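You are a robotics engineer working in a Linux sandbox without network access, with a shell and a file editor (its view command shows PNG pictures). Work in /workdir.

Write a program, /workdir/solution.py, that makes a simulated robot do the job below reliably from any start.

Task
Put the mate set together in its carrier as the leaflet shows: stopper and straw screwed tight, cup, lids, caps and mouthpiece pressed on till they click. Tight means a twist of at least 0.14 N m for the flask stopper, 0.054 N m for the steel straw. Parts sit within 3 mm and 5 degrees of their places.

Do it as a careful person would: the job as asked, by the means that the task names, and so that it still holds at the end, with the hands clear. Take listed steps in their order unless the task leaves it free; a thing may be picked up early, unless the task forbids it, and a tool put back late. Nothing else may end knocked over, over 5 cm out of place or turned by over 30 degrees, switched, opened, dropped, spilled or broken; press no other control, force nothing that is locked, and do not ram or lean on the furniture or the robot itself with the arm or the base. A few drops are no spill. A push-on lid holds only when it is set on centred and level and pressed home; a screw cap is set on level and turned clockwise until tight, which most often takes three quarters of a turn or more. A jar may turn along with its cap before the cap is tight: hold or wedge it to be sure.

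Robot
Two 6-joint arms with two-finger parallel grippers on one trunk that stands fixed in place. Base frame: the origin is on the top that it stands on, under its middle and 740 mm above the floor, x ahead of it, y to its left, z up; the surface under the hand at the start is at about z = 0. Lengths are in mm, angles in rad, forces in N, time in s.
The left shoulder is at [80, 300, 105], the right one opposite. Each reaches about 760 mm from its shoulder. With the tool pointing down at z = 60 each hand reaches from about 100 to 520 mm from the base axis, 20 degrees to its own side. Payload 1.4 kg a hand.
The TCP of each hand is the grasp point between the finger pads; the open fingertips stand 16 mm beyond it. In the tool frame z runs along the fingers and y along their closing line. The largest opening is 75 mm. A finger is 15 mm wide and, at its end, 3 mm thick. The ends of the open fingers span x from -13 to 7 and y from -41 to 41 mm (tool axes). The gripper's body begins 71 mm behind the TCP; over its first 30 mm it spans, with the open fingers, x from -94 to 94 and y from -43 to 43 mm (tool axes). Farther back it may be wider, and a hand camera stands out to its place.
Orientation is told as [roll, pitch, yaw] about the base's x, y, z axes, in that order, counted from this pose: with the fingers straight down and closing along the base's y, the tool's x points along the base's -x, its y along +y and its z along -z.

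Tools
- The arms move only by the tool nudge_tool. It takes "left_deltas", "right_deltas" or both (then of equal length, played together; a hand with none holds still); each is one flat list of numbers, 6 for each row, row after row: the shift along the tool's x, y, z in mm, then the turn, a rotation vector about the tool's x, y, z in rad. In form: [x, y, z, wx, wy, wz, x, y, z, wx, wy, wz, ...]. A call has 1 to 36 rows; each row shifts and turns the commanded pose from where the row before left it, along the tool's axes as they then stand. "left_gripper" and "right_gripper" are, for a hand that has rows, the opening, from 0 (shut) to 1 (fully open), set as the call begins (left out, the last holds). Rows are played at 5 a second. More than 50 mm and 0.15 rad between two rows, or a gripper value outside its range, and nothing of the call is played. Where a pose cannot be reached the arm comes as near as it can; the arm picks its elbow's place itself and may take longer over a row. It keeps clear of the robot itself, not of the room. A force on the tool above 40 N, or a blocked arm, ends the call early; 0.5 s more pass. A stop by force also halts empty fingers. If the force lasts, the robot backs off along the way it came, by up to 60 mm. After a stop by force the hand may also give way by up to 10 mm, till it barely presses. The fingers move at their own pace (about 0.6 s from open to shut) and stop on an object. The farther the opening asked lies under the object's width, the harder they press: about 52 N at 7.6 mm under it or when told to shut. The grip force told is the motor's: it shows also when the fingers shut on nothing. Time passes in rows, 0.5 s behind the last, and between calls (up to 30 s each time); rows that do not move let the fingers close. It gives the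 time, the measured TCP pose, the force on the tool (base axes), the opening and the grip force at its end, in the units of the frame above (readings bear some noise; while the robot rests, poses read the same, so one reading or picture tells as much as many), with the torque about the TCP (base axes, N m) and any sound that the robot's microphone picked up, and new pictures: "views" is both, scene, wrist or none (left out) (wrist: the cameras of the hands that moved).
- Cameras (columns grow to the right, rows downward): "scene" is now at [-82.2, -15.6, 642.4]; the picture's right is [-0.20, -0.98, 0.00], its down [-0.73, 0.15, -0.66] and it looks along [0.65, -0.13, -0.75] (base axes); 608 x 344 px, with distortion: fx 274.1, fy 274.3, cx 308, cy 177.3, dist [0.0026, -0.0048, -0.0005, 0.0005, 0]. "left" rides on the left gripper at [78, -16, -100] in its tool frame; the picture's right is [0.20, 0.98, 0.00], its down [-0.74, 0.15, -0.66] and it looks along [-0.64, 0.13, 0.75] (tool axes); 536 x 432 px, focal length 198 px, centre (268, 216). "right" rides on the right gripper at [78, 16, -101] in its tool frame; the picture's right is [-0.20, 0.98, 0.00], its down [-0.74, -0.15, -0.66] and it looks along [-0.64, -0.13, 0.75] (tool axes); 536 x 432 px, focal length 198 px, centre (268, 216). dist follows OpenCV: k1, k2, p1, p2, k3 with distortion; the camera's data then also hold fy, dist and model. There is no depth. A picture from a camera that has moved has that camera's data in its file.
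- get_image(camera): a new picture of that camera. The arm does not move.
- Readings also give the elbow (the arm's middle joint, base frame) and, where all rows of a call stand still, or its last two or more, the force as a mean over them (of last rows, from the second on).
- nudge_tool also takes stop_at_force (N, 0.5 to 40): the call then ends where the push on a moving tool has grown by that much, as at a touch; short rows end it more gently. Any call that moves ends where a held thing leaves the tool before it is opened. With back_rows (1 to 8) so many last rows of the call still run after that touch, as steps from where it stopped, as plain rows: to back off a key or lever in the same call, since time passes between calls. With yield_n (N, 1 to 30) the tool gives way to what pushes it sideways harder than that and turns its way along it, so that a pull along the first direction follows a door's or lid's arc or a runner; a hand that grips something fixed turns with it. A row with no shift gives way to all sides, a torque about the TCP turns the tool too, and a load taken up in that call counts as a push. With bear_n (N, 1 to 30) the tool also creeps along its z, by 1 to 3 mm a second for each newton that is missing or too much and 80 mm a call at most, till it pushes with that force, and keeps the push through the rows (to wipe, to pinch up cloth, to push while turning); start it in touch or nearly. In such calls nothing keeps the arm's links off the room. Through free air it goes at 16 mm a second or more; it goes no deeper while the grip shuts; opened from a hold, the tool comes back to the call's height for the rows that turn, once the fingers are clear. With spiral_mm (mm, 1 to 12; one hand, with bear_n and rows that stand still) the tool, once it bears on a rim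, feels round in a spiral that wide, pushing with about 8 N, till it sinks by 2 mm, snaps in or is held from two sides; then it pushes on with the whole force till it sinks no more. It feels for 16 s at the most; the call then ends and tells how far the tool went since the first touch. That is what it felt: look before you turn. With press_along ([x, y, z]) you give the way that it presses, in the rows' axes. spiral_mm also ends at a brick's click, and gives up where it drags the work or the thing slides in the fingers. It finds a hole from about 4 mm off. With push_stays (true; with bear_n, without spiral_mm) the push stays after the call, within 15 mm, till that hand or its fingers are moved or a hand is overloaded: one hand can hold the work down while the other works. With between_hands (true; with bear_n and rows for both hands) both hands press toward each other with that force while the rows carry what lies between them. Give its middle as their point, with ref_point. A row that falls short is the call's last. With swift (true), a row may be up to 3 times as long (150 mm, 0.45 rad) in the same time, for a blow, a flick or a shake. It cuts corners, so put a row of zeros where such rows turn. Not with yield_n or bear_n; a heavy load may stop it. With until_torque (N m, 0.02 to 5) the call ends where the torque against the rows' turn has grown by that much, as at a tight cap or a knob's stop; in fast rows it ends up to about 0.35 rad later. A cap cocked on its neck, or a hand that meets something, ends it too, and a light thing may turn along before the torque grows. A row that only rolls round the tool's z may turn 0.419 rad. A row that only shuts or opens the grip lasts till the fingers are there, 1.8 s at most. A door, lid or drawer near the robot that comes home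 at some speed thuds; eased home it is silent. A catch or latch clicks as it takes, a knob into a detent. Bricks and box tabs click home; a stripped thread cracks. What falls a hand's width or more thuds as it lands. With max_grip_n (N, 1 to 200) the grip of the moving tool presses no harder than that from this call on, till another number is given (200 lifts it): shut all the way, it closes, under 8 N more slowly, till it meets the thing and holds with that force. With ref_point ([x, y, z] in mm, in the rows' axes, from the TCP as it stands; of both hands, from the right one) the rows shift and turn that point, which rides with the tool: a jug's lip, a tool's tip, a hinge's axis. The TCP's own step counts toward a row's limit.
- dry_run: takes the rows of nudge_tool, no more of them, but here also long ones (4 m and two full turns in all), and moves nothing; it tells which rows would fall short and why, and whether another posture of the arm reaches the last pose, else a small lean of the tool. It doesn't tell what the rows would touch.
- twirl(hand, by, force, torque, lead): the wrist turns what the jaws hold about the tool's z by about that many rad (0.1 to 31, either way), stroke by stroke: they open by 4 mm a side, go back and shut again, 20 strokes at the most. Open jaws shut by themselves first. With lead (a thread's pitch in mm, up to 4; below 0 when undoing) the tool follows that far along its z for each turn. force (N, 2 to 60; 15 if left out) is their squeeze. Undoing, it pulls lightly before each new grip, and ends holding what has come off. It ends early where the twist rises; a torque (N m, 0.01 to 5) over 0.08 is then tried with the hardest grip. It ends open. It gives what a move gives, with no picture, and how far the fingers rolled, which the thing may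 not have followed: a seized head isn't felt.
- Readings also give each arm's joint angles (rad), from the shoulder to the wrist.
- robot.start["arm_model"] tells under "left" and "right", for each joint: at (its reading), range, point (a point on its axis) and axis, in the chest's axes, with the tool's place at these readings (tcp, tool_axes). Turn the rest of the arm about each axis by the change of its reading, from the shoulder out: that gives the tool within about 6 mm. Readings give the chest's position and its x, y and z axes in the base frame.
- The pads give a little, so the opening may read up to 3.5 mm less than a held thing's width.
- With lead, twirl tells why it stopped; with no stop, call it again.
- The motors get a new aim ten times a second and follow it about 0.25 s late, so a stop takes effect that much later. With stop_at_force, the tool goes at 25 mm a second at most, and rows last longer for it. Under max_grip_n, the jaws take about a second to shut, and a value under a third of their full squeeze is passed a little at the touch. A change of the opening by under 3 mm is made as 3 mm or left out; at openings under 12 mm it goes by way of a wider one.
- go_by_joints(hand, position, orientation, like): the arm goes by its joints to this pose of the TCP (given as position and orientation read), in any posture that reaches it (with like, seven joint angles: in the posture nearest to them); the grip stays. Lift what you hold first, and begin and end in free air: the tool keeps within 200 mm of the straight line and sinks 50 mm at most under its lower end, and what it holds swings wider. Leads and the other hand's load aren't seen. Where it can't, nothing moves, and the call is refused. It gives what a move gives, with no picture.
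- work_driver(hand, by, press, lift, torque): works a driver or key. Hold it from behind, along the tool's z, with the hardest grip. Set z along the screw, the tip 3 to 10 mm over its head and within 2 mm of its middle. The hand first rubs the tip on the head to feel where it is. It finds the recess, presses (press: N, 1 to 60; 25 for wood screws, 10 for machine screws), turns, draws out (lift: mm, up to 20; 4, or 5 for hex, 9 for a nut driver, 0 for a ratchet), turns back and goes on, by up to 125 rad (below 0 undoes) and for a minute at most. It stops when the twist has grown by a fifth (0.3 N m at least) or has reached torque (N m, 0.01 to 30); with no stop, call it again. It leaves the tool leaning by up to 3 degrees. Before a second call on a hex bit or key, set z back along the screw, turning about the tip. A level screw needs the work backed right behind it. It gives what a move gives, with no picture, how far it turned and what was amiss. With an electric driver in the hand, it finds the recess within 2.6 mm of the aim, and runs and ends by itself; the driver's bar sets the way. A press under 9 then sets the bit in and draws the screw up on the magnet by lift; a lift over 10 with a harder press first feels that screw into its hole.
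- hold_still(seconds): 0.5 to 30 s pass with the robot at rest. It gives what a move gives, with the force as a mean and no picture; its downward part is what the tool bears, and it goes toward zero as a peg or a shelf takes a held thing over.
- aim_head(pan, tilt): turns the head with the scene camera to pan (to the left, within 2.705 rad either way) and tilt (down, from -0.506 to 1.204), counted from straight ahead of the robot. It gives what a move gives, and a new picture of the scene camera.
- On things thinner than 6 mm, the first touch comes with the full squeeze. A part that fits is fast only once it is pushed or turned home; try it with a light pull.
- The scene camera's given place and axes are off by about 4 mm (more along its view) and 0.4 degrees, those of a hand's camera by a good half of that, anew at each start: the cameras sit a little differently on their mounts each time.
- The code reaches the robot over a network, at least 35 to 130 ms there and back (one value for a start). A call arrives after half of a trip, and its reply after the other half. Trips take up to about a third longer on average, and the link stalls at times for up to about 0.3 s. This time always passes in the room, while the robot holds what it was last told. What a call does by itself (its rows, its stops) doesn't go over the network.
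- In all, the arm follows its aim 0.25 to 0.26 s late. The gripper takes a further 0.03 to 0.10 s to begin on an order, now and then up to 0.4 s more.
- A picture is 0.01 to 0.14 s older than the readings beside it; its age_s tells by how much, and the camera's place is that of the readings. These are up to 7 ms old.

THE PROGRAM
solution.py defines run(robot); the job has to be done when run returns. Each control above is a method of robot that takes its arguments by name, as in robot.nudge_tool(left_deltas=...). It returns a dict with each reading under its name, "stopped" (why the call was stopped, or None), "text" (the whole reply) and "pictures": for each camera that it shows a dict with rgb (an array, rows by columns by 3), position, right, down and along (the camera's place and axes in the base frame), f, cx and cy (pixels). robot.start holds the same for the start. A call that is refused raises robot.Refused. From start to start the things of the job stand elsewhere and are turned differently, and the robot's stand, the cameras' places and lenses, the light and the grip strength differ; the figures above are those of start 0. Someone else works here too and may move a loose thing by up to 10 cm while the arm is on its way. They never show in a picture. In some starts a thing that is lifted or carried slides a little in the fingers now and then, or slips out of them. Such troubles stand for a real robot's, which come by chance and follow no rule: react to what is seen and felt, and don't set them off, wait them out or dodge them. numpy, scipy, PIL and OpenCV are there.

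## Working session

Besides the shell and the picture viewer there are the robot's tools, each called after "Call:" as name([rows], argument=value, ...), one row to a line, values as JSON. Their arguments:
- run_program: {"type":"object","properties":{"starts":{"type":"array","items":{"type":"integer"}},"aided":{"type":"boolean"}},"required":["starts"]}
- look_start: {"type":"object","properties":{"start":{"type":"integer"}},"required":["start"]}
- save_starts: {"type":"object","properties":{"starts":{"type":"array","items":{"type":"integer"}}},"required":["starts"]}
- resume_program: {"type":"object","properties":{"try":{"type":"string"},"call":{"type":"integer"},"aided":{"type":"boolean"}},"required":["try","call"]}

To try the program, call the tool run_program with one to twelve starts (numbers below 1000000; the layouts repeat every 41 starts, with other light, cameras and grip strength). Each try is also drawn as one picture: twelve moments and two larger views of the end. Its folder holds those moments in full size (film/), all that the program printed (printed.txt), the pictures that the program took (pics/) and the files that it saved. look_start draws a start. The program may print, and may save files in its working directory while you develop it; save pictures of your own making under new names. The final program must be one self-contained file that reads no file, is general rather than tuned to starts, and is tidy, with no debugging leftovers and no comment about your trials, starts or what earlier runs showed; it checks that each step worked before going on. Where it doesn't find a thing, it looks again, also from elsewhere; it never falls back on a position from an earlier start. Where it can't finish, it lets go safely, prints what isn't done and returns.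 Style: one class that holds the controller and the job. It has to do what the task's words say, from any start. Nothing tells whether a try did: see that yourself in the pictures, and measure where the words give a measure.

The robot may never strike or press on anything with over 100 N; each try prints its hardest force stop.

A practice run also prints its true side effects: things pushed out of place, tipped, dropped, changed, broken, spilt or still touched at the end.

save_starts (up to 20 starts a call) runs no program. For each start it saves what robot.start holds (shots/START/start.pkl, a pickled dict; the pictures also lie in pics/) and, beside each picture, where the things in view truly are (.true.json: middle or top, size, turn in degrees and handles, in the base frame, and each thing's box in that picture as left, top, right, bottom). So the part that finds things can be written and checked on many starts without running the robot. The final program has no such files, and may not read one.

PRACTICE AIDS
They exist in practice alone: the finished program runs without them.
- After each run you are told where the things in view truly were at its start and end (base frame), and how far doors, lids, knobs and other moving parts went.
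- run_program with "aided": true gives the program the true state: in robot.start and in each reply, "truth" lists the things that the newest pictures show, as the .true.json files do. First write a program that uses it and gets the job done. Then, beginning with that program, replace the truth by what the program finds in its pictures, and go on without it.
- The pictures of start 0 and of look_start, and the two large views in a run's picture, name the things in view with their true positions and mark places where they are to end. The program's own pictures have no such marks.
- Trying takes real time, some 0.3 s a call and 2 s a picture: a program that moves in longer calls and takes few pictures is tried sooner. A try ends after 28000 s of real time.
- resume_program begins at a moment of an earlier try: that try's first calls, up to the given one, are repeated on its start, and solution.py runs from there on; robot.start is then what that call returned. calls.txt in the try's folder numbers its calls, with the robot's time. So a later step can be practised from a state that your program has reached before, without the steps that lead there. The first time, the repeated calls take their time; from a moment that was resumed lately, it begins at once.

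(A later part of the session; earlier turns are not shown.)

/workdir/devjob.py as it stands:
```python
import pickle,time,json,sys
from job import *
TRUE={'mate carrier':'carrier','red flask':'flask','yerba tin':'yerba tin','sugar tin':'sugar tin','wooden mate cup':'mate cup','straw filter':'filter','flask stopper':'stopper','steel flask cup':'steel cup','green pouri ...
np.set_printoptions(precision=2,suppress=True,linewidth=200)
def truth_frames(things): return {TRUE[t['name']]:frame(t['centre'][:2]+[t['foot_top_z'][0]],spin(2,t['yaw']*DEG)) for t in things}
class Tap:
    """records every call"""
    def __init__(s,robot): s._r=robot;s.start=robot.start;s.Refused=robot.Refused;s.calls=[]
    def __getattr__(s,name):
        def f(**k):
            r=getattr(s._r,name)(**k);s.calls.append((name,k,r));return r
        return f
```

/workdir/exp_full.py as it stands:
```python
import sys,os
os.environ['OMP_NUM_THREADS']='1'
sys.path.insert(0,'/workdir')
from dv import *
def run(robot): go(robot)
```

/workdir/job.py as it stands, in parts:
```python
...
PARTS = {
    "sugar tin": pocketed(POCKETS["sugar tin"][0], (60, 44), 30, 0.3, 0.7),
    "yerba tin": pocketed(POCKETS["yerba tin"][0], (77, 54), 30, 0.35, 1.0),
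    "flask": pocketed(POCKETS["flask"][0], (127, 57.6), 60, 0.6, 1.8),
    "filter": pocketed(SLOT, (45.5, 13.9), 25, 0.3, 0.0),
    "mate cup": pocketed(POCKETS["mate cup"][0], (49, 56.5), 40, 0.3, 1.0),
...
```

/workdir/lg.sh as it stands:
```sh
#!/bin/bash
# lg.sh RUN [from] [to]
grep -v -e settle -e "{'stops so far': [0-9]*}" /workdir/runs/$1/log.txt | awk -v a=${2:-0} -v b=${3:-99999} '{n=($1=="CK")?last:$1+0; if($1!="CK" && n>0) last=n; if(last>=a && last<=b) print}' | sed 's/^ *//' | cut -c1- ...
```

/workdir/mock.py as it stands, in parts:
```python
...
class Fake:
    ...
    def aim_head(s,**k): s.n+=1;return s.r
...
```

Call:
run_program(starts=[400,401,402,403,404,405,406,407,408,409,410,411])

```text
start 400: the program ran to its end; ended at 2207 s after 941 calls; force stops 0; side effects: none; picture: runs/046_start400/film.png
truly, at the start (base frame, mm): mate carrier middle [247.0, 44.0, 37.0], turned -171.0 degrees; red flask middle [289.0, 174.0, 93.0], turned -91.0 degrees; yerba tin middle [647.0, 241.0, 50.0], turned -131.0 degrees; sugar tin middle [390.0, -535.0, 39.0], turned -127.0 degrees; wooden mate cup middle [306.0, -85.0, 44.0], turned 16.0 degrees; straw filter middle [628.0, -372.0, 26.0], turned 26.0 degrees; flask stopper middle [430.0, 216.0, 16.0], turned 16.0 degrees; steel flask cup middle [446.0, -92.0, 27.0], turned -58.0 degrees; green pouring lid middle [456.0, 393.0, 21.0], turned 76.0 degrees; green spout cap middle [491.0, 180.0, 9.0], turned 146.0 degrees; yellow pouring lid middle [250.0, -338.0, 21.0], turned -98.0 degrees; yellow spout cap middle [312.0, -407.0, 9.0], turned 139.0 degrees; steel straw middle [443.0, -335.0, 72.0], turned -111.0 degrees; blue mouthpiece middle [426.0, -382.0, 42.0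], turned -111.0 degrees; straw holder middle [443.0, -335.0, 20.0], turned -21.0 degrees; leaflet middle [659.0, -101.0, 133.0], turned -89.0 degrees
truly, at the end (base frame, mm): mate carrier middle [247.0, 44.0, 37.0], turned -171.0 degrees; red flask middle [370.0, 64.0, 107.0], turned -105.0 degrees; yerba tin middle [292.0, 51.0, 64.0], turned -150.0 degrees; sugar tin middle [224.0, 41.0, 53.0], turned -28.0 degrees; wooden mate cup middle [157.0, 30.0, 58.0], turned 26.0 degrees; straw filter middle [103.0, 21.0, 40.0], turned -174.0 degrees; steel flask cup middle [370.0, 64.0, 198.0], turned -51.0 degrees; green pouring lid middle [292.0, 51.0, 128.0], turned 51.0 degrees; green spout cap middle [292.0, 51.0, 145.0], turned 161.0 degrees; yellow pouring lid middle [224.0, 41.0, 106.0], turned -23.0 degrees; yellow spout cap middle [224.0, 41.0, 123.0], turned -134.0 degrees; steel straw middle [103.0, 21.0, 122.0], turned -14.0 degrees; blue mouthpiece middle [103.0, 21.0, 185.0], turned 3.0 degrees
Setback: no room for the hand with the filter.
The mate set is put together.

start 401: the program ran to its end; ended at 2294 s after 997 calls; force stops 0; side effects: none; picture: runs/046_start401/film.png
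truly, at the start (base frame, mm): mate carrier middle [251.0, -238.0, 37.0], turned 99.0 degrees; red flask middle [340.0, 117.0, 93.0], turned 14.0 degrees; yerba tin middle [417.0, -41.0, 50.0], turned -151.0 degrees; sugar tin middle [444.0, -648.0, 39.0], turned -86.0 degrees; wooden mate cup middle [394.0, -285.0, 44.0], turned -176.0 degrees; straw filter middle [213.0, -503.0, 26.0], turned 11.0 degrees; flask stopper middle [481.0, 85.0, 16.0], turned -141.0 degrees; steel flask cup middle [458.0, -176.0, 27.0], turned -23.0 degrees; green pouring lid middle [498.0, 183.0, 21.0], turned 41.0 degrees; green spout cap middle [430.0, 29.0, 9.0], turned 1.0 degrees; yellow pouring lid middle [477.0, -294.0, 21.0], turned 31.0 degrees; yellow spout cap middle [346.0, -494.0, 9.0], turned 64.0 degrees; steel straw middle [447.0, -447.0, 72.0], turned -107.0 degrees; blue mouthpiece middle [433.0, -495.0, 42.0], turned -107.0 degrees; straw holder middle [447.0, -447.0, 20.0], turned -17.0 degrees
truly, at the end (base frame, mm): mate carrier middle [251.0, -238.0, 37.0], turned 99.0 degrees; red flask middle [269.0, -361.0, 107.0], turned -85.0 degrees; yerba tin middle [258.0, -283.0, 64.0], turned -60.0 degrees; sugar tin middle [248.0, -215.0, 53.0], turned -41.0 degrees; wooden mate cup middle [237.0, -148.0, 58.0], turned -93.0 degrees; straw filter middle [230.0, -94.0, 40.0], turned 97.0 degrees; steel flask cup middle [269.0, -361.0, 198.0], turned -57.0 degrees; green pouring lid middle [258.0, -283.0, 128.0], turned -14.0 degrees; green spout cap middle [258.0, -283.0, 145.0], turned -70.0 degrees; yellow pouring lid middle [248.0, -215.0, 106.0], turned 89.0 degrees; yellow spout cap middle [248.0, -215.0, 123.0], turned 88.0 degrees; steel straw middle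 [230.0, -94.0, 122.0], turned -25.0 degrees; blue mouthpiece middle [230.0, -94.0, 185.0], turned -29.0 degrees
Setback: the yerba tin is not where it was.
Setback: a thing was moved.
The mate set is put together.

start 402: the program ran to its end; ended at 1916 s after 853 calls; force stops 0; side effects: none; picture: runs/046_start402/film.png
truly, at the start (base frame, mm): mate carrier middle [221.0, 7.0, 37.0], turned 85.0 degrees; red flask middle [353.0, -24.0, 93.0], turned 172.0 degrees; yerba tin middle [456.0, 203.0, 50.0], turned 169.0 degrees; sugar tin middle [573.0, -404.0, 39.0], turned -62.0 degrees; wooden mate cup middle [554.0, -567.0, 44.0], turned -159.0 degrees; straw filter middle [342.0, -111.0, 26.0], turned -143.0 degrees; flask stopper middle [371.0, 438.0, 16.0], turned 14.0 degrees; steel flask cup middle [483.0, 42.0, 27.0], turned 123.0 degrees; green pouring lid middle [683.0, 236.0, 21.0], turned 160.0 degrees; green spout cap middle [387.0, 253.0, 9.0], turned -83.0 degrees; yellow pouring lid middle [410.0, -121.0, 21.0], turned -93.0 degrees; yellow spout cap middle [284.0, -362.0, 9.0], turned -51.0 degrees; steel straw middle [405.0, -391.0, 72.0], turned -96.0 degrees; blue mouthpiece middle [400.0, -441.0, 42.0], turned -96.0 degrees; straw holder middle [405.0, -391.0, 20.0], turned -6.0 degrees; leaflet middle [666.0, -45.0, 133.0], turned -91.0 degrees
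truly, at the end (base frame, mm): mate carrier middle [221.0, 7.0, 37.0], turned 85.0 degrees; red flask middle [210.0, -116.0, 107.0], turned 148.0 degrees; yerba tin middle [217.0, -39.0, 64.0], turned 117.0 degrees; sugar tin middle [222.0, 30.0, 53.0], turned 14.0 degrees; wooden mate cup middle [229.0, 100.0, 58.0], turned -79.0 degrees; straw filter middle [233.0, 153.0, 40.0], turned -97.0 degrees; steel flask cup middle [210.0, -116.0, 198.0], turned 85.0 degrees; green pouring lid middle [217.0, -39.0, 128.0], turned 101.0 degrees; green spout cap middle [217.0, -39.0, 145.0], turned -162.0 degrees; yellow pouring lid middle [222.0, 30.0, 106.0], turned -56.0 degrees; yellow spout cap middle [222.0, 30.0, 123.0], turned 30.0 degrees; steel straw middle [233.0, 153.0, 122.0], turned 9.0 degrees; blue mouthpiece middle [233.0, 153.0, 185.0], turned -3.0 degrees
The mate set is put together.

start 403: the program ran to its end; ended at 2110 s after 937 calls; force stops 0; side effects: none; picture: runs/046_start403/film.png
truly, at the start (base frame, mm): mate carrier middle [252.0, -196.0, 37.0], turned 89.0 degrees; red flask middle [468.0, 351.0, 93.0], turned -89.0 degrees; yerba tin middle [215.0, 244.0, 50.0], turned -78.0 degrees; sugar tin middle [402.0, -514.0, 39.0], turned -164.0 degrees; wooden mate cup middle [372.0, -124.0, 44.0], turned -71.0 degrees; straw filter middle [451.0, -215.0, 26.0], turned 125.0 degrees; flask stopper middle [506.0, -21.0, 16.0], turned -8.0 degrees; steel flask cup middle [312.0, 57.0, 27.0], turned 175.0 degrees; green pouring lid middle [545.0, 184.0, 21.0], turned 86.0 degrees; green spout cap middle [422.0, 46.0, 9.0], turned -157.0 degrees; yellow pouring lid middle [523.0, -485.0, 21.0], turned 37.0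 degrees; steel straw middle [381.0, -351.0, 72.0], turned -110.0 degrees; blue mouthpiece middle [365.0, -398.0, 42.0], turned -110.0 degrees; straw holder middle [381.0, -351.0, 20.0], turned -20.0 degrees; leaflet middle [661.0, -151.0, 133.0], turned -91.0 degrees
truly, at the end (base frame, mm): mate carrier middle [252.0, -196.0, 37.0], turned 89.0 degrees; red flask middle [249.0, -320.0, 107.0], turned -175.0 degrees; yerba tin middle [251.0, -242.0, 64.0], turned -91.0 degrees; sugar tin middle [253.0, -171.0, 53.0], turned -98.0 degrees; wooden mate cup middle [255.0, -104.0, 58.0], turned -44.0 degrees; straw filter middle [256.0, -50.0, 40.0], turned 87.0 degrees; steel flask cup middle [249.0, -320.0, 198.0], turned 170.0 degrees; green pouring lid middle [251.0, -242.0, 128.0], turned 28.0 degrees; green spout cap middle [251.0, -242.0, 145.0], turned 107.0 degrees; yellow pouring lid middle [253.0, -171.0, 106.0], turned 127.0 degrees; yellow spout cap middle [253.0, -171.0, 123.0], turned -168.0 degrees; steel straw middle [256.0, -50.0, 122.0], turned 8.0 degrees; blue mouthpiece middle [256.0, -50.0, 185.0], turned -62.0 degrees
The mate set is put together.

start 404: the program ran to its end; ended at 2010 s after 898 calls; force stops 0; side effects: none; picture: runs/046_start404/film.png
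truly, at the start (base frame, mm): mate carrier middle [321.0, -13.0, 37.0], turned 31.0 degrees; red flask middle [413.0, 225.0, 93.0], turned 90.0 degrees; yerba tin middle [300.0, 249.0, 50.0], turned -60.0 degrees; sugar tin middle [236.0, -317.0, 39.0], turned -27.0 degrees; wooden mate cup middle [639.0, -307.0, 44.0], turned 23.0 degrees; steel flask cup middle [395.0, 325.0, 27.0], turned 65.0 degrees; green spout cap middle [529.0, 377.0, 9.0], turned -4.0 degrees; yellow pouring lid middle [324.0, -450.0, 21.0], turned 110.0 degrees; yellow spout cap middle [569.0, -287.0, 9.0], turned 163.0 degrees; steel straw middle [463.0, -300.0, 72.0], turned -89.0 degrees; blue mouthpiece middle [464.0, -350.0, 42.0], turned -89.0 degrees; straw holder middle [463.0, -300.0, 20.0], turned 1.0 degrees; leaflet middle [640.0, 15.0, 133.0], turned -95.0 degrees
truly, at the end (base frame, mm): mate carrier middle [321.0, -13.0, 37.0], turned 31.0 degrees; red flask middle [214.0, -77.0, 107.0], turned 30.0 degrees; yerba tin middle [281.0, -35.0, 64.0], turned -71.0 degrees; sugar tin middle [340.0, -1.0, 53.0], turned 60.0 degrees; wooden mate cup middle [401.0, 34.0, 58.0], turned 46.0 degrees; straw filter middle [447.0, 61.0, 40.0], turned 31.0 degrees; steel flask cup middle [214.0, -77.0, 198.0], turned -6.0 degrees; green pouring lid middle [281.0, -35.0, 128.0], turned 132.0 degrees; green spout cap middle [281.0, -35.0, 145.0], turned -117.0 degrees; yellow pouring lid middle [340.0, -1.0, 106.0], turned -151.0 degrees; yellow spout cap middle [340.0, -1.0, 123.0], turned -128.0 degrees; steel straw middle [447.0, 61.0, 122.0], turned -22.0 degrees; blue mouthpiece middle [447.0, 61.0, 185.0], turned -37.0 degrees
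Setback: the green cap is not where it was.
The mate set is put together.

start 405: the program ran to its end; ended at 2016 s after 874 calls; force stops 0; side effects: none; picture: runs/046_start405/film.png
truly, at the start (base frame, mm): mate carrier middle [165.0, 38.0, 37.0], turned 93.0 degrees; red flask middle [129.0, 390.0, 93.0], turned -27.0 degrees; yerba tin middle [513.0, 620.0, 50.0], turned 66.0 degrees; sugar tin middle [449.0, -336.0, 39.0], turned -127.0 degrees; wooden mate cup middle [409.0, 186.0, 44.0], turned -94.0 degrees; straw filter middle [477.0, -24.0, 26.0], turned 126.0 degrees; flask stopper middle [299.0, 98.0, 16.0], turned 81.0 degrees; steel flask cup middle [308.0, 674.0, 27.0], turned 23.0 degrees; green pouring lid middle [351.0, 347.0, 21.0], turned 115.0 degrees; green spout cap middle [459.0, 373.0, 9.0], turned -3.0 degrees; yellow pouring lid middle [450.0, -191.0, 21.0], turned -79.0 degrees; yellow spout cap middle [391.0, 67.0, 9.0], turned 123.0 degrees; steel straw middle [340.0, -121.0, 72.0], turned -111.0 degrees; blue mouthpiece middle [322.0, -167.0, 42.0], turned -111.0 degrees; straw holder middle [340.0, -121.0, 20.0], turned -21.0 degrees; leaflet middle [617.0, 164.0, 133.0], turned -91.0 degrees
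truly, at the end (base frame, mm): mate carrier middle [165.0, 38.0, 37.0], turned 93.0 degrees; red flask middle [172.0, -85.0, 107.0], turned -171.0 degrees; yerba tin middle [168.0, -8.0, 64.0], turned -51.0 degrees; sugar tin middle [163.0, 61.0, 53.0], turned -39.0 degrees; wooden mate cup middle [160.0, 131.0, 58.0], turned 178.0 degrees; straw filter middle [157.0, 184.0, 40.0], turned 93.0 degrees; steel flask cup middle [172.0, -85.0, 198.0], turned -107.0 degrees; green pouring lid middle [168.0, -8.0, 128.0], turned 36.0 degrees; green spout cap middle [168.0, -8.0, 145.0], turned -83.0 degrees; yellow pouring lid middle [163.0, 61.0, 106.0], turned -21.0 degrees; yellow spout cap middle [163.0, 61.0, 123.0], turned 92.0 degrees; steel straw middle [157.0, 184.0, 122.0], turned -41.0 degrees; blue mouthpiece middle [157.0, 184.0, 185.0], turned -59.0 degrees
Setback: the sugar tin is not where it was.
Setback: no way to bring the yerba tin to its place.
Setback: no way to bring the yerba tin to its place.
Setback: no way to bring the yerba tin to its place.
The mate set is put together.

start 406: the program ran to its end; ended at 2049 s after 928 calls; force stops 0; side effects: none; picture: runs/046_start406/film.png
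truly, at the start (base frame, mm): mate carrier middle [223.0, 94.0, 37.0], turned -72.0 degrees; red flask middle [266.0, 436.0, 93.0], turned 99.0 degrees; yerba tin middle [512.0, 510.0, 50.0], turned -178.0 degrees; sugar tin middle [480.0, -428.0, 39.0], turned 135.0 degrees; wooden mate cup middle [256.0, -274.0, 44.0], turned -79.0 degrees; straw filter middle [419.0, 148.0, 26.0], turned 61.0 degrees; flask stopper middle [410.0, 287.0, 16.0], turned 11.0 degrees; steel flask cup middle [509.0, 292.0, 27.0], turned -136.0 degrees; green pouring lid middle [371.0, 526.0, 21.0], turned -104.0 degrees; green spout cap middle [651.0, 387.0, 9.0], turned -171.0 degrees; yellow pouring lid middle [413.0, -243.0, 21.0], turned -132.0 degrees; yellow spout cap middle [523.0, -144.0, 9.0], turned -44.0 degrees; steel straw middle [407.0, -81.0, 72.0], turned -85.0 degrees; blue mouthpiece middle [412.0, -131.0, 42.0], turned -85.0 degrees; straw holder middle [407.0, -81.0, 20.0], turned 5.0 degrees; leaflet middle [674.0, 23.0, 133.0], turned -91.0 degrees
truly, at the end (base frame, mm): mate carrier middle [223.0, 94.0, 37.0], turned -72.0 degrees; red flask middle [185.0, 211.0, 107.0], turned 26.0 degrees; yerba tin middle [209.0, 137.0, 64.0], turned 132.0 degrees; sugar tin middle [230.0, 70.0, 53.0], turned -143.0 degrees; wooden mate cup middle [251.0, 5.0, 58.0], turned 29.0 degrees; straw filter middle [267.0, -45.0, 40.0], turned 106.0 degrees; steel flask cup middle [185.0, 211.0, 198.0], turned -170.0 degrees; green pouring lid middle [209.0, 137.0, 128.0], turned 173.0 degrees; green spout cap middle [209.0, 137.0, 145.0], turned -172.0 degrees; yellow pouring lid middle [230.0, 70.0, 106.0], turned -64.0 degrees; yellow spout cap middle [230.0, 70.0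, 123.0], turned 3.0 degrees; steel straw middle [267.0, -45.0, 122.0], turned -55.0 degrees; blue mouthpiece middle [267.0, -45.0, 185.0], turned -60.0 degrees
The mate set is put together.

start 407: the program ran to its end; ended at 1865 s after 815 calls; force stops 0; side effects: none; picture: runs/046_start407/film.png
truly, at the start (base frame, mm): mate carrier middle [212.0, 12.0, 37.0], turned 100.0 degrees; red flask middle [512.0, 332.0, 93.0], turned 114.0 degrees; yerba tin middle [302.0, 382.0, 50.0], turned -16.0 degrees; sugar tin middle [232.0, -228.0, 39.0], turned -161.0 degrees; wooden mate cup middle [455.0, -506.0, 44.0], turned 174.0 degrees; flask stopper middle [334.0, 277.0, 16.0], turned 49.0 degrees; steel flask cup middle [553.0, 215.0, 27.0], turned -39.0 degrees; green pouring lid middle [423.0, 89.0, 21.0], turned -160.0 degrees; green spout cap middle [378.0, 400.0, 9.0], turned 85.0 degrees; yellow pouring lid middle [512.0, -91.0, 21.0], turned -78.0 degrees; yellow spout cap middle [413.0, -178.0, 9.0], turned -59.0 degrees; steel straw middle [407.0, -295.0, 72.0], turned -88.0 degrees; blue mouthpiece middle [409.0, -342.0, 42.0], turned -88.0 degrees; straw holder middle [407.0, -292.0, 20.0], turned 2.0 degrees; leaflet middle [664.0, -86.0, 133.0], turned -93.0 degrees
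truly, at the end (base frame, mm): mate carrier middle [212.0, 12.0, 37.0], turned 100.0 degrees; red flask middle [232.0, -111.0, 107.0], turned 38.0 degrees; yerba tin middle [220.0, -32.0, 64.0], turned -102.0 degrees; sugar tin middle [208.0, 35.0, 53.0], turned -82.0 degrees; wooden mate cup middle [197.0, 102.0, 58.0], turned -92.0 degrees; straw filter middle [187.0, 156.0, 40.0], turned -82.0 degrees; steel flask cup middle [232.0, -111.0, 198.0], turned -96.0 degrees; green pouring lid middle [220.0, -32.0, 128.0], turned 166.0 degrees; green spout cap middle [220.0, -32.0, 145.0], turned 4.0 degrees; yellow pouring lid middle [208.0, 35.0, 106.0], turned -36.0 degrees; yellow spout cap middle [208.0, 35.0, 123.0], turned -58.0 degrees; steel straw middle [187.0, 156.0, 122.0], turned 18.0 degrees; blue mouthpiece middle [187.0, 156.0, 185.0], turned -3.0 degrees
The mate set is put together.

start 408: the program ran to its end; ended at 1865 s after 803 calls; force stops 0; side effects: none; picture: runs/046_start408/film.png
truly, at the start (base frame, mm): mate carrier middle [236.0, -34.0, 37.0], turned 89.0 degrees; red flask middle [512.0, 372.0, 93.0], turned -96.0 degrees; yerba tin middle [267.0, 356.0, 50.0], turned 79.0 degrees; sugar tin middle [481.0, -425.0, 39.0], turned 103.0 degrees; wooden mate cup middle [572.0, -426.0, 44.0], turned -99.0 degrees; straw filter middle [395.0, -452.0, 26.0], turned 46.0 degrees; flask stopper middle [342.0, -163.0, 16.0], turned 27.0 degrees; steel flask cup middle [397.0, 70.0, 27.0], turned -176.0 degrees; green pouring lid middle [407.0, 288.0, 21.0], turned -54.0 degrees; green spout cap middle [326.0, -24.0, 9.0], turned 168.0 degrees; yellow pouring lid middle [366.0, -267.0, 21.0], turned -15.0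 degrees; yellow spout cap middle [353.0, -358.0, 9.0], turned 177.0 degrees; steel straw middle [305.0, -491.0, 72.0], turned -86.0 degrees; blue mouthpiece middle [308.0, -541.0, 42.0], turned -86.0 degrees; straw holder middle [305.0, -491.0, 20.0], turned 4.0 degrees; leaflet middle [597.0, -146.0, 133.0], turned -93.0 degrees
truly, at the end (base frame, mm): mate carrier middle [236.0, -34.0, 37.0], turned 89.0 degrees; red flask middle [233.0, -158.0, 107.0], turned 180.0 degrees; yerba tin middle [235.0, -80.0, 64.0], turned -25.0 degrees; sugar tin middle [237.0, -11.0, 53.0], turned 178.0 degrees; wooden mate cup middle [237.0, 58.0, 58.0], turned -79.0 degrees; straw filter middle [238.0, 112.0, 40.0], turned 89.0 degrees; steel flask cup middle [233.0, -158.0, 198.0], turned 164.0 degrees; green pouring lid middle [235.0, -80.0, 128.0], turned -129.0 degrees; green spout cap middle [235.0, -80.0, 145.0], turned -127.0 degrees; yellow pouring lid middle [237.0, -11.0, 106.0], turned 38.0 degrees; yellow spout cap middle [237.0, -11.0, 123.0], turned -114.0 degrees; steel straw middle [238.0, 112.0, 122.0], turned 41.0 degrees; blue mouthpiece middle [238.0, 112.0, 185.0], turned 25.0 degrees
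The mate set is put together.

start 409: the program ran to its end; ended at 2033 s after 881 calls; force stops 0; side effects: none; picture: runs/046_start409/film.png
truly, at the start (base frame, mm): mate carrier middle [284.0, -135.0, 37.0], turned -86.0 degrees; red flask middle [454.0, 226.0, 93.0], turned 61.0 degrees; yerba tin middle [273.0, 125.0, 50.0], turned 127.0 degrees; sugar tin middle [550.0, -464.0, 39.0], turned -176.0 degrees; wooden mate cup middle [436.0, -93.0, 44.0], turned -102.0 degrees; straw filter middle [486.0, -464.0, 26.0], turned 169.0 degrees; flask stopper middle [365.0, 232.0, 16.0], turned 138.0 degrees; steel flask cup middle [408.0, 130.0, 27.0], turned -168.0 degrees; green pouring lid middle [376.0, 335.0, 21.0], turned 139.0 degrees; green spout cap middle [442.0, 417.0, 9.0], turned -84.0 degrees; yellow pouring lid middle [453.0, -191.0, 21.0], turned -102.0 degrees; yellow spout cap middle [427.0, -336.0, 9.0], turned -163.0 degrees; steel straw middle [303.0, -468.0, 72.0], turned -82.0 degrees; blue mouthpiece middle [310.0, -518.0, 42.0], turned -82.0 degrees; straw holder middle [303.0, -468.0, 20.0], turned 8.0 degrees; leaflet middle [667.0, -60.0, 133.0], turned -94.0 degrees
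truly, at the end (base frame, mm): mate carrier middle [284.0, -135.0, 37.0], turned -86.0 degrees; red flask middle [276.0, -13.0, 107.0], turned 9.0 degrees; yerba tin middle [280.0, -89.0, 64.0], turned 106.0 degrees; sugar tin middle [286.0, -160.0, 53.0], turned -126.0 degrees; wooden mate cup middle [291.0, -228.0, 58.0], turned -69.0 degrees; straw filter middle [294.0, -281.0, 40.0], turned -88.0 degrees; steel flask cup middle [276.0, -13.0, 198.0], turned -142.0 degrees; green pouring lid middle [280.0, -89.0, 128.0], turned 61.0 degrees; green spout cap middle [280.0, -89.0, 145.0], turned -176.0 degrees; yellow pouring lid middle [286.0, -160.0, 106.0], turned -51.0 degrees; yellow spout cap middle [286.0, -160.0, 123.0], turned -148.0 degrees; steel straw middle [294.0, -281.0, 122.0], turned -22.0 degrees; blue mouthpiece middle [294.0, -281.0, 185.0], turned -34.0 degrees
Setback: a thing was moved.
The mate set is put together.

start 410: the program ran to its end; ended at 1914 s after 841 calls; force stops 0; side effects: none; picture: runs/046_start410/film.png
truly, at the start (base frame, mm): mate carrier middle [239.0, -145.0, 37.0], turned -82.0 degrees; red flask middle [608.0, 150.0, 93.0], turned -174.0 degrees; yerba tin middle [319.0, 141.0, 50.0], turned -108.0 degrees; sugar tin middle [524.0, -549.0, 39.0], turned 8.0 degrees; wooden mate cup middle [383.0, -258.0, 44.0], turned -99.0 degrees; straw filter middle [364.0, -11.0, 26.0], turned 33.0 degrees; flask stopper middle [505.0, 247.0, 16.0], turned -27.0 degrees; steel flask cup middle [377.0, 55.0, 27.0], turned 104.0 degrees; green pouring lid middle [543.0, 339.0, 21.0], turned -67.0 degrees; green spout cap middle [451.0, 42.0, 9.0], turned -159.0 degrees; yellow pouring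 lid middle [421.0, -75.0, 21.0], turned 120.0 degrees; yellow spout cap middle [463.0, -324.0, 9.0], turned -69.0 degrees; steel straw middle [353.0, -457.0, 72.0], turned -112.0 degrees; blue mouthpiece middle [334.0, -503.0, 42.0], turned -112.0 degrees; straw holder middle [353.0, -457.0, 20.0], turned -22.0 degrees; leaflet middle [652.0, -155.0, 133.0], turned -92.0 degrees
truly, at the end (base frame, mm): mate carrier middle [239.0, -145.0, 37.0], turned -82.0 degrees; red flask middle [222.0, -22.0, 107.0], turned 134.0 degrees; yerba tin middle [234.0, -99.0, 64.0], turned -142.0 degrees; sugar tin middle [243.0, -168.0, 53.0], turned 50.0 degrees; wooden mate cup middle [251.0, -236.0, 58.0], turned -42.0 degrees; straw filter middle [260.0, -290.0, 40.0], turned -84.0 degrees; steel flask cup middle [222.0, -22.0, 198.0], turned 104.0 degrees; green pouring lid middle [234.0, -99.0, 128.0], turned -75.0 degrees; green spout cap middle [234.0, -99.0, 145.0], turned -117.0 degrees; yellow pouring lid middle [243.0, -168.0, 106.0], turned 159.0 degrees; yellow spout cap middle [243.0, -168.0, 123.0], turned -29.0 degrees; steel straw middle [260.0, -290.0, 122.0], turned -59.0 degrees; blue mouthpiece middle [260.0, -290.0, 185.0], turned -71.0 degrees
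The mate set is put together.

start 411: the program ran to its end; ended at 2275 s after 950 calls; force stops 0; side effects: none; picture: runs/046_start411/film.png
truly, at the start (base frame, mm): mate carrier middle [290.0, -52.0, 37.0], turned 178.0 degrees; red flask middle [443.0, 326.0, 93.0], turned -100.0 degrees; yerba tin middle [436.0, 413.0, 50.0], turned -22.0 degrees; sugar tin middle [413.0, -471.0, 39.0], turned 109.0 degrees; wooden mate cup middle [583.0, -323.0, 44.0], turned 77.0 degrees; straw filter middle [515.0, -51.0, 26.0], turned 78.0 degrees; flask stopper middle [363.0, 211.0, 16.0], turned 170.0 degrees; steel flask cup middle [531.0, 311.0, 27.0], turned 159.0 degrees; green pouring lid middle [232.0, 263.0, 21.0], turned -69.0 degrees; yellow pouring lid middle [278.0, -162.0, 21.0], turned -72.0 degrees; yellow spout cap middle [523.0, -211.0, 9.0], turned 69.0 degrees; steel straw middle [455.0, -323.0, 72.0], turned -88.0 degrees; blue mouthpiece middle [456.0, -373.0, 42.0], turned -88.0 degrees; straw holder middle [455.0, -323.0, 20.0], turned 2.0 degrees; leaflet middle [667.0, -40.0, 133.0], turned -89.0 degrees
truly, at the end (base frame, mm): mate carrier middle [290.0, -52.0, 37.0], turned 178.0 degrees; red flask middle [413.0, -57.0, 107.0], turned -165.0 degrees; yerba tin middle [337.0, -54.0, 64.0], turned -56.0 degrees; sugar tin middle [266.0, -52.0, 53.0], turned -176.0 degrees; wooden mate cup middle [198.0, -48.0, 58.0], turned 141.0 degrees; straw filter middle [144.0, -47.0, 40.0], turned -3.0 degrees; steel flask cup middle [413.0, -57.0, 198.0], turned 113.0 degrees; green pouring lid middle [337.0, -54.0, 128.0], turned -100.0 degrees; green spout cap middle [337.0, -54.0, 145.0], turned 147.0 degrees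; yellow pouring lid middle [266.0, -52.0, 106.0], turned -65.0 degrees; yellow spout cap middle [266.0, -52.0, 123.0], turned 111.0 degrees; steel straw middle [144.0, -47.0, 122.0], turned 19.0 degrees; blue mouthpiece middle [144.0, -47.0, 185.0], turned -7.0 degrees
Setback: the left hand was stopped on its way.
Setback: the flask is not where it was.
Setback: the flask is not where it was.
Setback: a thing was moved.
Setback: no clear way for the right hand.
The mate set is put together.
```

```bash
cd /workdir && cat > /tmp/m.py <<'EOF'
import sys; sys.path.insert(0,'/workdir')
import numpy as np, job
E={400:[(247,44,-171),(370,64),(292,51),(224,41),(157,30),(103,21)],401:[(251,-238,99),(269,-361),(258,-283),(248,-215),(237,-148),(230,-94)],
402:[(221,7,85),(210,-116),(217,-39),(222,30),(229,100),(233,153)],403:[(252,-196,89),(249,-320),(251,-242),(253,-171),(255,-104),(256,-50)],
404:[(321,-13,31),(214,-77),(281,-35),(340,-1),(401,34),(447,61)],405:[(165,38,93),(172,-85),(168,-8),(163,61),(160,131),(157,184)],
406:[(223,94,-72),(185,211),(209,137),(230,70),(251,5),(267,-45)],407:[(212,12,100),(232,-111),(220,-32),(208,35),(197,102),(187,156)],
408:[(236,-34,89),(233,-158),(235,-80),(237,-11),(237,58),(238,112)],409:[(284,-135,-86),(276,-13),(280,-89),(286,-160),(291,-228),(294,-281)],
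410:[(239,-145,-82),(222,-22),(234,-99),(243,-168),(251,-236),(260,-290)],411:[(290,-52,178),(413,-57),(337,-54),(266,-52),(198,-48),(144,-47)]}
N=['flask','yerba tin','sugar tin','mate cup','filter']
S=np.array([job.PARTS[n].seat[:2,3] for n in N]);print(S.tolist())
for s,(c,*P) in E.items():
    a=np.radians(c[2]);R=np.array([[np.cos(a),-np.sin(a)],[np.sin(a),np.cos(a)]])
    L=(np.array(P)-c[:2])@R
    if L[0,0]*S[0,0]<0: L=-L
    print(s,np.linalg.norm(L-S,axis=1).round(1).tolist())
EOF
python /tmp/m.py; ls runs/046_start411 runs/046_start411/film; grep -n -i "stop\|block" runs/046_start411/calls.txt | head -5; grep -c . runs/046_start411/calls.txt; grep -n "go_by_joints" runs/046_start4*/calls.txt | cut -c1-90 | head -20
```

```text
[[-124.8, 0.0], [-46.4, 0.0], [24.1, 0.0], [92.6, 0.0], [146.5, 0.0]]
400 [0.5, 0.9, 1.1, 1.5, 0.7]
401 [1.5, 0.9, 1.1, 1.5, 2.0]
402 [1.3, 0.2, 1.5, 0.8, 0.8]
403 [1.1, 0.4, 1.1, 1.5, 1.5]
404 [0.3, 1.9, 1.7, 0.9, 1.5]
405 [1.7, 0.7, 1.3, 0.5, 0.4]
406 [1.8, 1.2, 1.2, 1.1, 1.3]
407 [1.7, 1.7, 0.8, 1.6, 0.5]
408 [1.1, 0.4, 1.2, 0.9, 0.7]
409 [2.6, 0.8, 1.0, 0.8, 0.3]
410 [0.7, 1.5, 1.1, 1.1, 0.6]
411 [1.8, 0.7, 0.8, 0.9, 0.4]
runs/046_start411:
calls.txt
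film
film.png
pics
printed.txt
solution.py

runs/046_start411/film:
00_0s.png
01_69s.png
02_208s.png
03_287s.png
04_457s.png
05_670s.png
06_868s.png
07_1162s.png
08_1562s.png
09_1793s.png
10_1986s.png
11_2275s.png
950
runs/046_start400/calls.txt:491:491 1211.2 s go_by_joints
runs/046_start400/calls.txt:497:497 1222.9 s go_by_joints
runs/046_start400/calls.txt:503:503 1232.5 s go_by_joints
runs/046_start400/calls.txt:626:626 1533.2 s go_by_joints
runs/046_start400/calls.txt:631:631 1540.1 s go_by_joints
runs/046_start400/calls.txt:636:636 1547.2 s go_by_joints
runs/046_start401/calls.txt:495:495 1228.9 s go_by_joints
runs/046_start401/calls.txt:503:503 1242.6 s go_by_joints
runs/046_start401/calls.txt:509:509 1250.1 s go_by_joints
runs/046_start401/calls.txt:703:703 1671.7 s go_by_joints
runs/046_start401/calls.txt:709:709 1679.5 s go_by_joints
runs/046_start401/calls.txt:714:714 1686.2 s go_by_joints
runs/046_start401/calls.txt:783:783 1840.3 s go_by_joints
runs/046_start402/calls.txt:411:411 982.5 s go_by_joints
runs/046_start402/calls.txt:419:419 995.3 s go_by_joints
runs/046_start402/calls.txt:425:425 1004.3 s go_by_joints
runs/046_start402/calls.txt:552:552 1301.7 s go_by_joints
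runs/046_start402/calls.txt:557:557 1308.1 s go_by_joints
runs/046_start402/calls.txt:562:562 1314.9 s go_by_joints
runs/046_start402/calls.txt:687:687 1581.4 s go_by_joints
```

View /workdir/runs/046_start411/film.png

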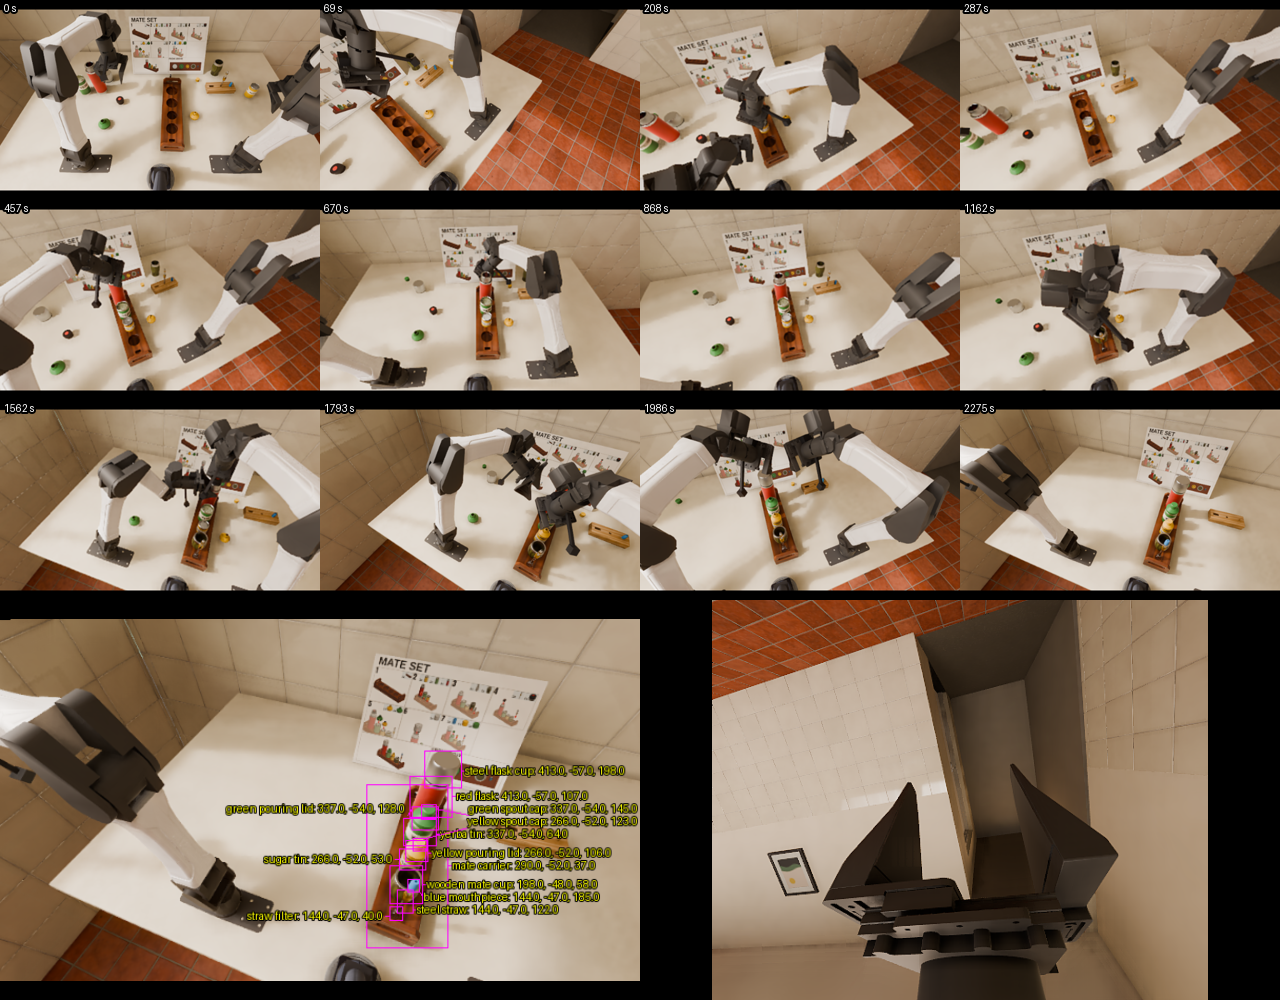

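```bash
cd /workdir && grep "go_by_joints" runs/046_start411/calls.txt | tr '\n' ';'; echo; sed -n 1,3p runs/046_start411/calls.txt; ls runs/046_start411/pics | wc -l; ls runs/046_start411/pics | head -30 | tr '\n' ' '; for d in runs/046*; do echo -n "${d: -3}:$(grep -c go_by_joints $d/calls.txt) "; done; cp solution.py final_046.py; cp exp_full.py solution.py
```

```text
90 259.0 s go_by_joints;542 1368.8 s go_by_joints;550 1381.6 s go_by_joints;556 1389.6 s go_by_joints;674 1687.5 s go_by_joints;679 1694.2 s go_by_joints;684 1701.0 s go_by_joints;791 1926.2 s go_by_joints;
1 2.6 s nudge_tool
2 5.3 s nudge_tool
3 11.4 s nudge_tool
622
000_left.json 000_left.png 000_right.json 000_right.png 000_scene.json 000_scene.png 007_scene.json 007_scene.png 008_scene.json 008_scene.png 009_scene.json 009_scene.png 012_left.json 012_left.png 014_left.json 014_left.png 015_scene.json 015_scene.png 017_left.json 017_left.png 020_left.json 020_left.png 025_right.json 025_right.png 027_right.json 027_right.png 029_scene.json 029_scene.png 031_right.json 031_right.png 400:6 401:7 402:7 403:9 404:8 405:4 406:7 407:5 408:6 409:6 410:5 411:8 
```

```bash
cd /workdir && sed -n 80,92p runs/046_start411/calls.txt | tr '\n' ';'; echo; for s in 405 407 410; do grep -i "go_by_joints\|refus" runs/046_start$s/calls.txt | tr '\n' ';'; echo; done; cat > solution.py <<'EOF'
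def run(robot):
    print(robot.start["text"][:1500])
    robot.aim_head(pan=0.6, tilt=0.9)
EOF
```

```text
80 239.5 s nudge_tool;81 242.2 s nudge_tool;82 243.8 s nudge_tool;83 244.7 s nudge_tool;84 247.4 s nudge_tool;85 248.2 s nudge_tool;86 250.3 s nudge_tool;87 251.9 s nudge_tool;88 252.8 s nudge_tool;89 258.2 s nudge_tool;90 259.0 s go_by_joints;91 260.1 s nudge_tool;92 261.6 s nudge_tool;
442 1081.4 s go_by_joints;450 1094.5 s go_by_joints;456 1101.9 s go_by_joints;579 1410.8 s go_by_joints;
362 879.6 s go_by_joints;368 890.6 s go_by_joints;374 898.3 s go_by_joints;545 1310.0 s go_by_joints;592 1408.1 s go_by_joints;
375 921.4 s go_by_joints;381 929.2 s go_by_joints;387 936.8 s go_by_joints;520 1259.7 s go_by_joints;725 1686.5 s go_by_joints;
```

Call:
resume_program(try="046_start411", call=89, aided=true)

```text
start 411: the program ran to its end; ended at 259 s after 1 calls; force stops 0; side effects: none; picture: runs/047_start411/film.png
truly, at the start (base frame, mm): mate carrier middle [290.0, -52.0, 37.0], turned 178.0 degrees; red flask middle [443.0, 326.0, 93.0], turned -100.0 degrees; yerba tin middle [436.0, 413.0, 50.0], turned -22.0 degrees; sugar tin middle [413.0, -471.0, 39.0], turned 109.0 degrees; wooden mate cup middle [583.0, -323.0, 44.0], turned 77.0 degrees; straw filter middle [515.0, -51.0, 26.0], turned 78.0 degrees; flask stopper middle [363.0, 211.0, 16.0], turned 170.0 degrees; steel flask cup middle [531.0, 311.0, 27.0], turned 159.0 degrees; green pouring lid middle [232.0, 263.0, 21.0], turned -69.0 degrees; yellow pouring lid middle [278.0, -162.0, 21.0], turned -72.0 degrees; yellow spout cap middle [523.0, -211.0, 9.0], turned 69.0 degrees; steel straw middle [455.0, -323.0, 72.0], turned -88.0 degrees; blue mouthpiece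 middle [456.0, -373.0, 42.0], turned -88.0 degrees; straw holder middle [455.0, -323.0, 20.0], turned 2.0 degrees; leaflet middle [667.0, -40.0, 133.0], turned -89.0 degrees
truly, at the end (base frame, mm): mate carrier middle [290.0, -52.0, 37.0], turned 178.0 degrees; red flask middle [449.0, 321.0, 93.0], turned -115.0 degrees; yerba tin middle [423.0, 424.0, 50.0], turned 3.0 degrees; sugar tin middle [266.0, -52.0, 53.0], turned -176.0 degrees; wooden mate cup middle [583.0, -323.0, 44.0], turned 77.0 degrees; straw filter middle [515.0, -51.0, 26.0], turned 78.0 degrees; flask stopper middle [363.0, 211.0, 16.0], turned 170.0 degrees; steel flask cup middle [531.0, 311.0, 27.0], turned 159.0 degrees; green pouring lid middle [232.0, 263.0, 21.0], turned -69.0 degrees; yellow pouring lid middle [278.0, -162.0, 21.0], turned -72.0 degrees; yellow spout cap middle [523.0, -211.0, 9.0], turned 69.0 degrees; steel straw middle [455.0, -323.0, 72.0], turned -88.0 degrees; blue mouthpiece middle [456.0, -373.0, 42.0], turned -88.0 degrees
t: 258.2
left_position: [445.0, 396.3, 281.8]
left_orientation: [-0.079, -0.651, 0.326]
left_ft_force: [4.1, 2.3, 4.9]
left_wrist_torque: [-0.06, 0.1, -0.08]
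left_opening: 1.7
left_gripper_force: 0.1
left_joint angles: [-0.269, 0.201, 0.0, 1.045, 1.243, 1.527, 0.045]
left_elbow: [129.9, 319.1, 364.0]
right_position: [54.9, -778.0, 281.6]
right_orientation: [-0.024, -1.047, -1.527]
right_ft_force: [0.5, -0.1, -0.2]
right_wrist_torque: [0.01, -0.01, 0.03]
right_opening: 60.0
right_gripper_force: 0.1
right_joint angles: [-1.588, 0.115, 0.0, 1.403, 0.576, 1.541, -0.031]
right_elbow: [59.1, -349.9, 367.0]
left joints allow a turn about the tool's z of: [2.094, -2.094]
chest position: [-0.1, 0.3, 105.0]
chest axes: [[1.0, 0.0, 0.0], [0.0, 1.0, 0.0], [0.0, 0.0, 1.0]]
head pan, tilt: [0.463, 0.902]
heard: thud
stopped in row 14 (left hand): the held thing left the tool; the commanded pose is now the measured one
```

```bash
cd /workdir && cp job.py solution.py && md5sum solution.py final_046.py runs/046_start400/solution.py; for d in runs/045*; do echo -n "${d: -3}:$(grep -c go_by_joints $d/calls.txt)/$(grep -c go_by_joints $d/replies.txt)/$(grep -c -i 'refus' $d/log.txt) "; done; echo; sed -n 572,600p runs/046_start405/calls.txt | awk '{printf "%s:%s%s ", $1,$2,($4=="nudge_tool"?"":"("$4")")}'; echo; grep -h -i "refus" runs/045*/log.txt | cut -c1-220 | sed 's/^ *[0-9]* //' | sort | uniq -c | sort -rn | head -5
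```

```text
fd970f921174ccd88ac7dd8ac8753709  solution.py
fd970f921174ccd88ac7dd8ac8753709  final_046.py
fd970f921174ccd88ac7dd8ac8753709  runs/046_start400/solution.py
313:6/6/0 314:6/6/0 315:9/9/0 316:6/6/0 317:6/6/0 318:6/6/0 319:4/4/0 320:7/7/0 321:7/7/0 322:8/8/0 323:3/3/0 352:5/5/0 
572:1398.0 573:1399.0 574:1400.2 575:1404.2 576:1404.9 577:1407.0 578:1410.0 579:1410.8(go_by_joints) 580:1411.9 581:1413.9 582:1415.7 583:1416.7 584:1417.9 585:1419.1 586:1421.5 587:1422.5 588:1423.8 589:1424.9 590:1426.7 591:1428.1 592:1429.5 593:1430.2 594:1431.9(aim_head) 595:1440.4 596:1443.0 597:1448.4 598:1449.2 599:1451.5 600:1452.2 
```

```bash
cd /workdir && for s in 319 323; do echo == $s; grep -n "stopped in\|twist\|TIGHT\|tight" runs/045_start$s/log.txt | sed 's/^[0-9]*: *//' | cut -c1-190 | tail -9; done; sed -n '/def __getattr__\|class .*Robot\|class Tap\|class Dev/,/^class [A-Z]/p' dv.py | grep -n -i "refus\|except" | head -5
```

```text
== 319
448 !! stopped in row 8 (right hand): the torque grew by the amount asked; the commanded pose is now the measured one
454 !! stopped in row 3 (right hand): the torque grew by the amount asked; the commanded pose is now the measured one
460 !! stopped in row 3 (right hand): the torque grew by the amount asked; the commanded pose is now the measured one
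== 323
439 !! stopped in row 5 (left hand): the torque grew by the amount asked; the commanded pose is now the measured one
447 !! stopped in row 4 (left hand): the torque grew by the amount asked; the commanded pose is now the measured one
453 !! stopped in row 4 (left hand): the torque grew by the amount asked; the commanded pose is now the measured one
577 !! stopped in row 8 (right hand): the torque grew by the amount asked; the commanded pose is now the measured one
583 !! stopped in row 3 (right hand): the torque grew by the amount asked; the commanded pose is now the measured one
587 !! stopped in row 3 (right hand): the torque grew by the amount asked; the commanded pose is now the measured one
2:    def __init__(s,robot): s._r=robot;s.start=robot.start;s.Refused=robot.Refused;s.n=0;s.truth={};s.note(robot.start);s.wait=0
```

```bash
cd /workdir && ./lg.sh 045_start319 455 640 | grep -v "^CK" | cut -c1-165 | head -40
```

```text
455 stroke 2.0 push 3 F[-2. -2. -0.] T[ 0.   -0.01 -0.02] op 13.8 g 30 z 144.5 lean 0.2/0
460 !! stopped in row 3 (right hand): the torque grew by the amount asked; the commanded pose is now the measured one
461 stroke 2.0 push 3 F[0. 2. 0.] T[ 0.   -0.05  0.  ] op 13.8 g 30 z 145.1 lean 0.2/0
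465 straw DONE off [-0.3  0.  -0.4] lean 0.3 true [0. 0.] dz -0.2 tilt 0
465 ASSEMBLE stopper
466 plan right merit 13.5 [478.25  83.64  32.67   0.74   0.6 ] [ 267.42 -362.66  217.74    0.32    0.6 ] flask 0.1s
481 picked F[-2. -2. -2.] T[ 0.04 -0.02 -0.01] op 37.1 g 33 stopper yaw -141 z 35 tilt 0 xy [481.0, 85.0] pinch [-0.1  0.1 21.8]
498 stopper lined up 2 cams off [ 0.2  0.4 17.7] lean 0.1 true [1. 0.] dz 16.8 tilt 0
501 stopper lowered F[-1. -0.  1.] T[-0.13  0.07 -0.03] op 36.8 g 32 off [ 0.2 -1.   9.6] lean 0.1 true [0. 0.] dz 8.8 tilt 0
502 stopper delivered off [ 0.3 -0.7  9.9] lean 0.3 true [0. 0.] dz 8.8 tilt 0
503 stroke 1.2 push 3 F[-1. -0.  3.] T[-0.02  0.08  0.04] op 36.8 g 33 z 225.0 lean 0.3/0
524 stroke 1.6 push 8 F[-0. -2.  6.] T[-0.06  0.02  0.07] op 36.8 g 32 z 223.8 lean 0.3/0
529 stroke 1.6 push 8 F[-0. -1.  8.] T[-0.07 -0.08  0.03] op 36.8 g 32 z 223.2 lean 0.3/0
535 stroke 1.6 push 8 F[-1. -1.  6.] T[-0.1  -0.06  0.03] op 37.1 g 32 z 222.7 lean 0.2/0
540 stroke 1.6 push 8 F[-0. -2.  6.] T[-0.11 -0.12  0.04] op 37.1 g 32 z 221.4 lean 0.2/0
545 stroke 1.6 push 8 F[-1. -1.  5.] T[-0.15 -0.03  0.06] op 37.1 g 33 z 220.5 lean 0.2/0
551 stroke 1.6 push 8 F[-2. -1.  6.] T[-0.1   0.01  0.01] op 37.1 g 32 z 220.4 lean 0.1/0
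556 stroke 1.6 push 8 F[ 0. -1.  6.] T[-0.2  -0.03  0.04] op 37.1 g 33 z 219.4 lean 0.1/0
561 stroke 1.6 push 8 F[-0. -1.  6.] T[-0.14 -0.06  0.01] op 36.8 g 33 z 218.6 lean 0.1/0
567 stroke 1.6 push 8 F[ 0. -1.  6.] T[-0.11 -0.06  0.  ] op 36.8 g 33 z 218.2 lean 0.1/0
572 stroke 1.6 push 8 F[-0. -2.  6.] T[-0.15 -0.06  0.04] op 36.8 g 31 z 217.4 lean 0.1/0
577 stroke 1.6 push 24 F[-0. -2. 20.] T[-0.31  0.02  0.04] op 36.8 g 33 z 212.3 lean 0.1/0
583 stroke 1.6 push 24 F[ 1. -4. 20.] T[-0.21  0.07  0.17] op 36.5 g 32 z 211.2 lean 0.1/0
588 stroke 1.6 push 24 F[ 1. -3. 20.] T[-0.24  0.09  0.18] op 36.5 g 32 z 211.1 lean 0.1/0
593 stroke 1.6 push 24 F[-0. -2. 20.] T[-0.29 -0.11  0.25] op 36.5 g 32 z 209.7 lean 0.1/0
599 stroke 1.6 push 24 F[ 1. -2. 20.] T[-0.25  0.09  0.12] op 36.5 g 31 z 209.7 lean 0.1/0
604 stroke 1.6 push 24 F[ 0. -4. 20.] T[-0.02  0.06  0.12] op 36.5 g 32 z 208.8 lean 0.1/0
609 stopper DONE off [ 0.1 -0.2  0.3] lean 0.3 true [0. 0.] dz -0.2 tilt 0
609 ASSEMBLE yellow lid
610 plan right merit 13.5 [ 477.18 -292.31   27.14    0.02    0.2 ] [ 249.11 -214.93  112.09    1.03    0.2 ] sugar tin 0.1s
623 picked F[-1.  0. -1.] T[ 0.02 -0.04 -0.03] op 42.9 g 45 yellow lid yaw 31 z 32 tilt 1 xy [476.0, -294.0] pinch [ 0.2  0.2 13.9]
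632 yellow lid lined up 2 cams off [0.3 0.3 9.9] lean 0.2 true [0. 0.] dz 8.6 tilt 0
635 yellow lid lowered F[ 0. -0.  4.] T[-0.01 -0.01  0.  ] op 42.9 g 45 off [0.2 0.1 1.7] lean 0.8 true [ 0. -1.] dz 0.6 tilt 0
636 yellow lid delivered off [ 0.3 -0.2  1.6] lean 0.9 true [ 0. -1.] dz 0.6 tilt 0
```

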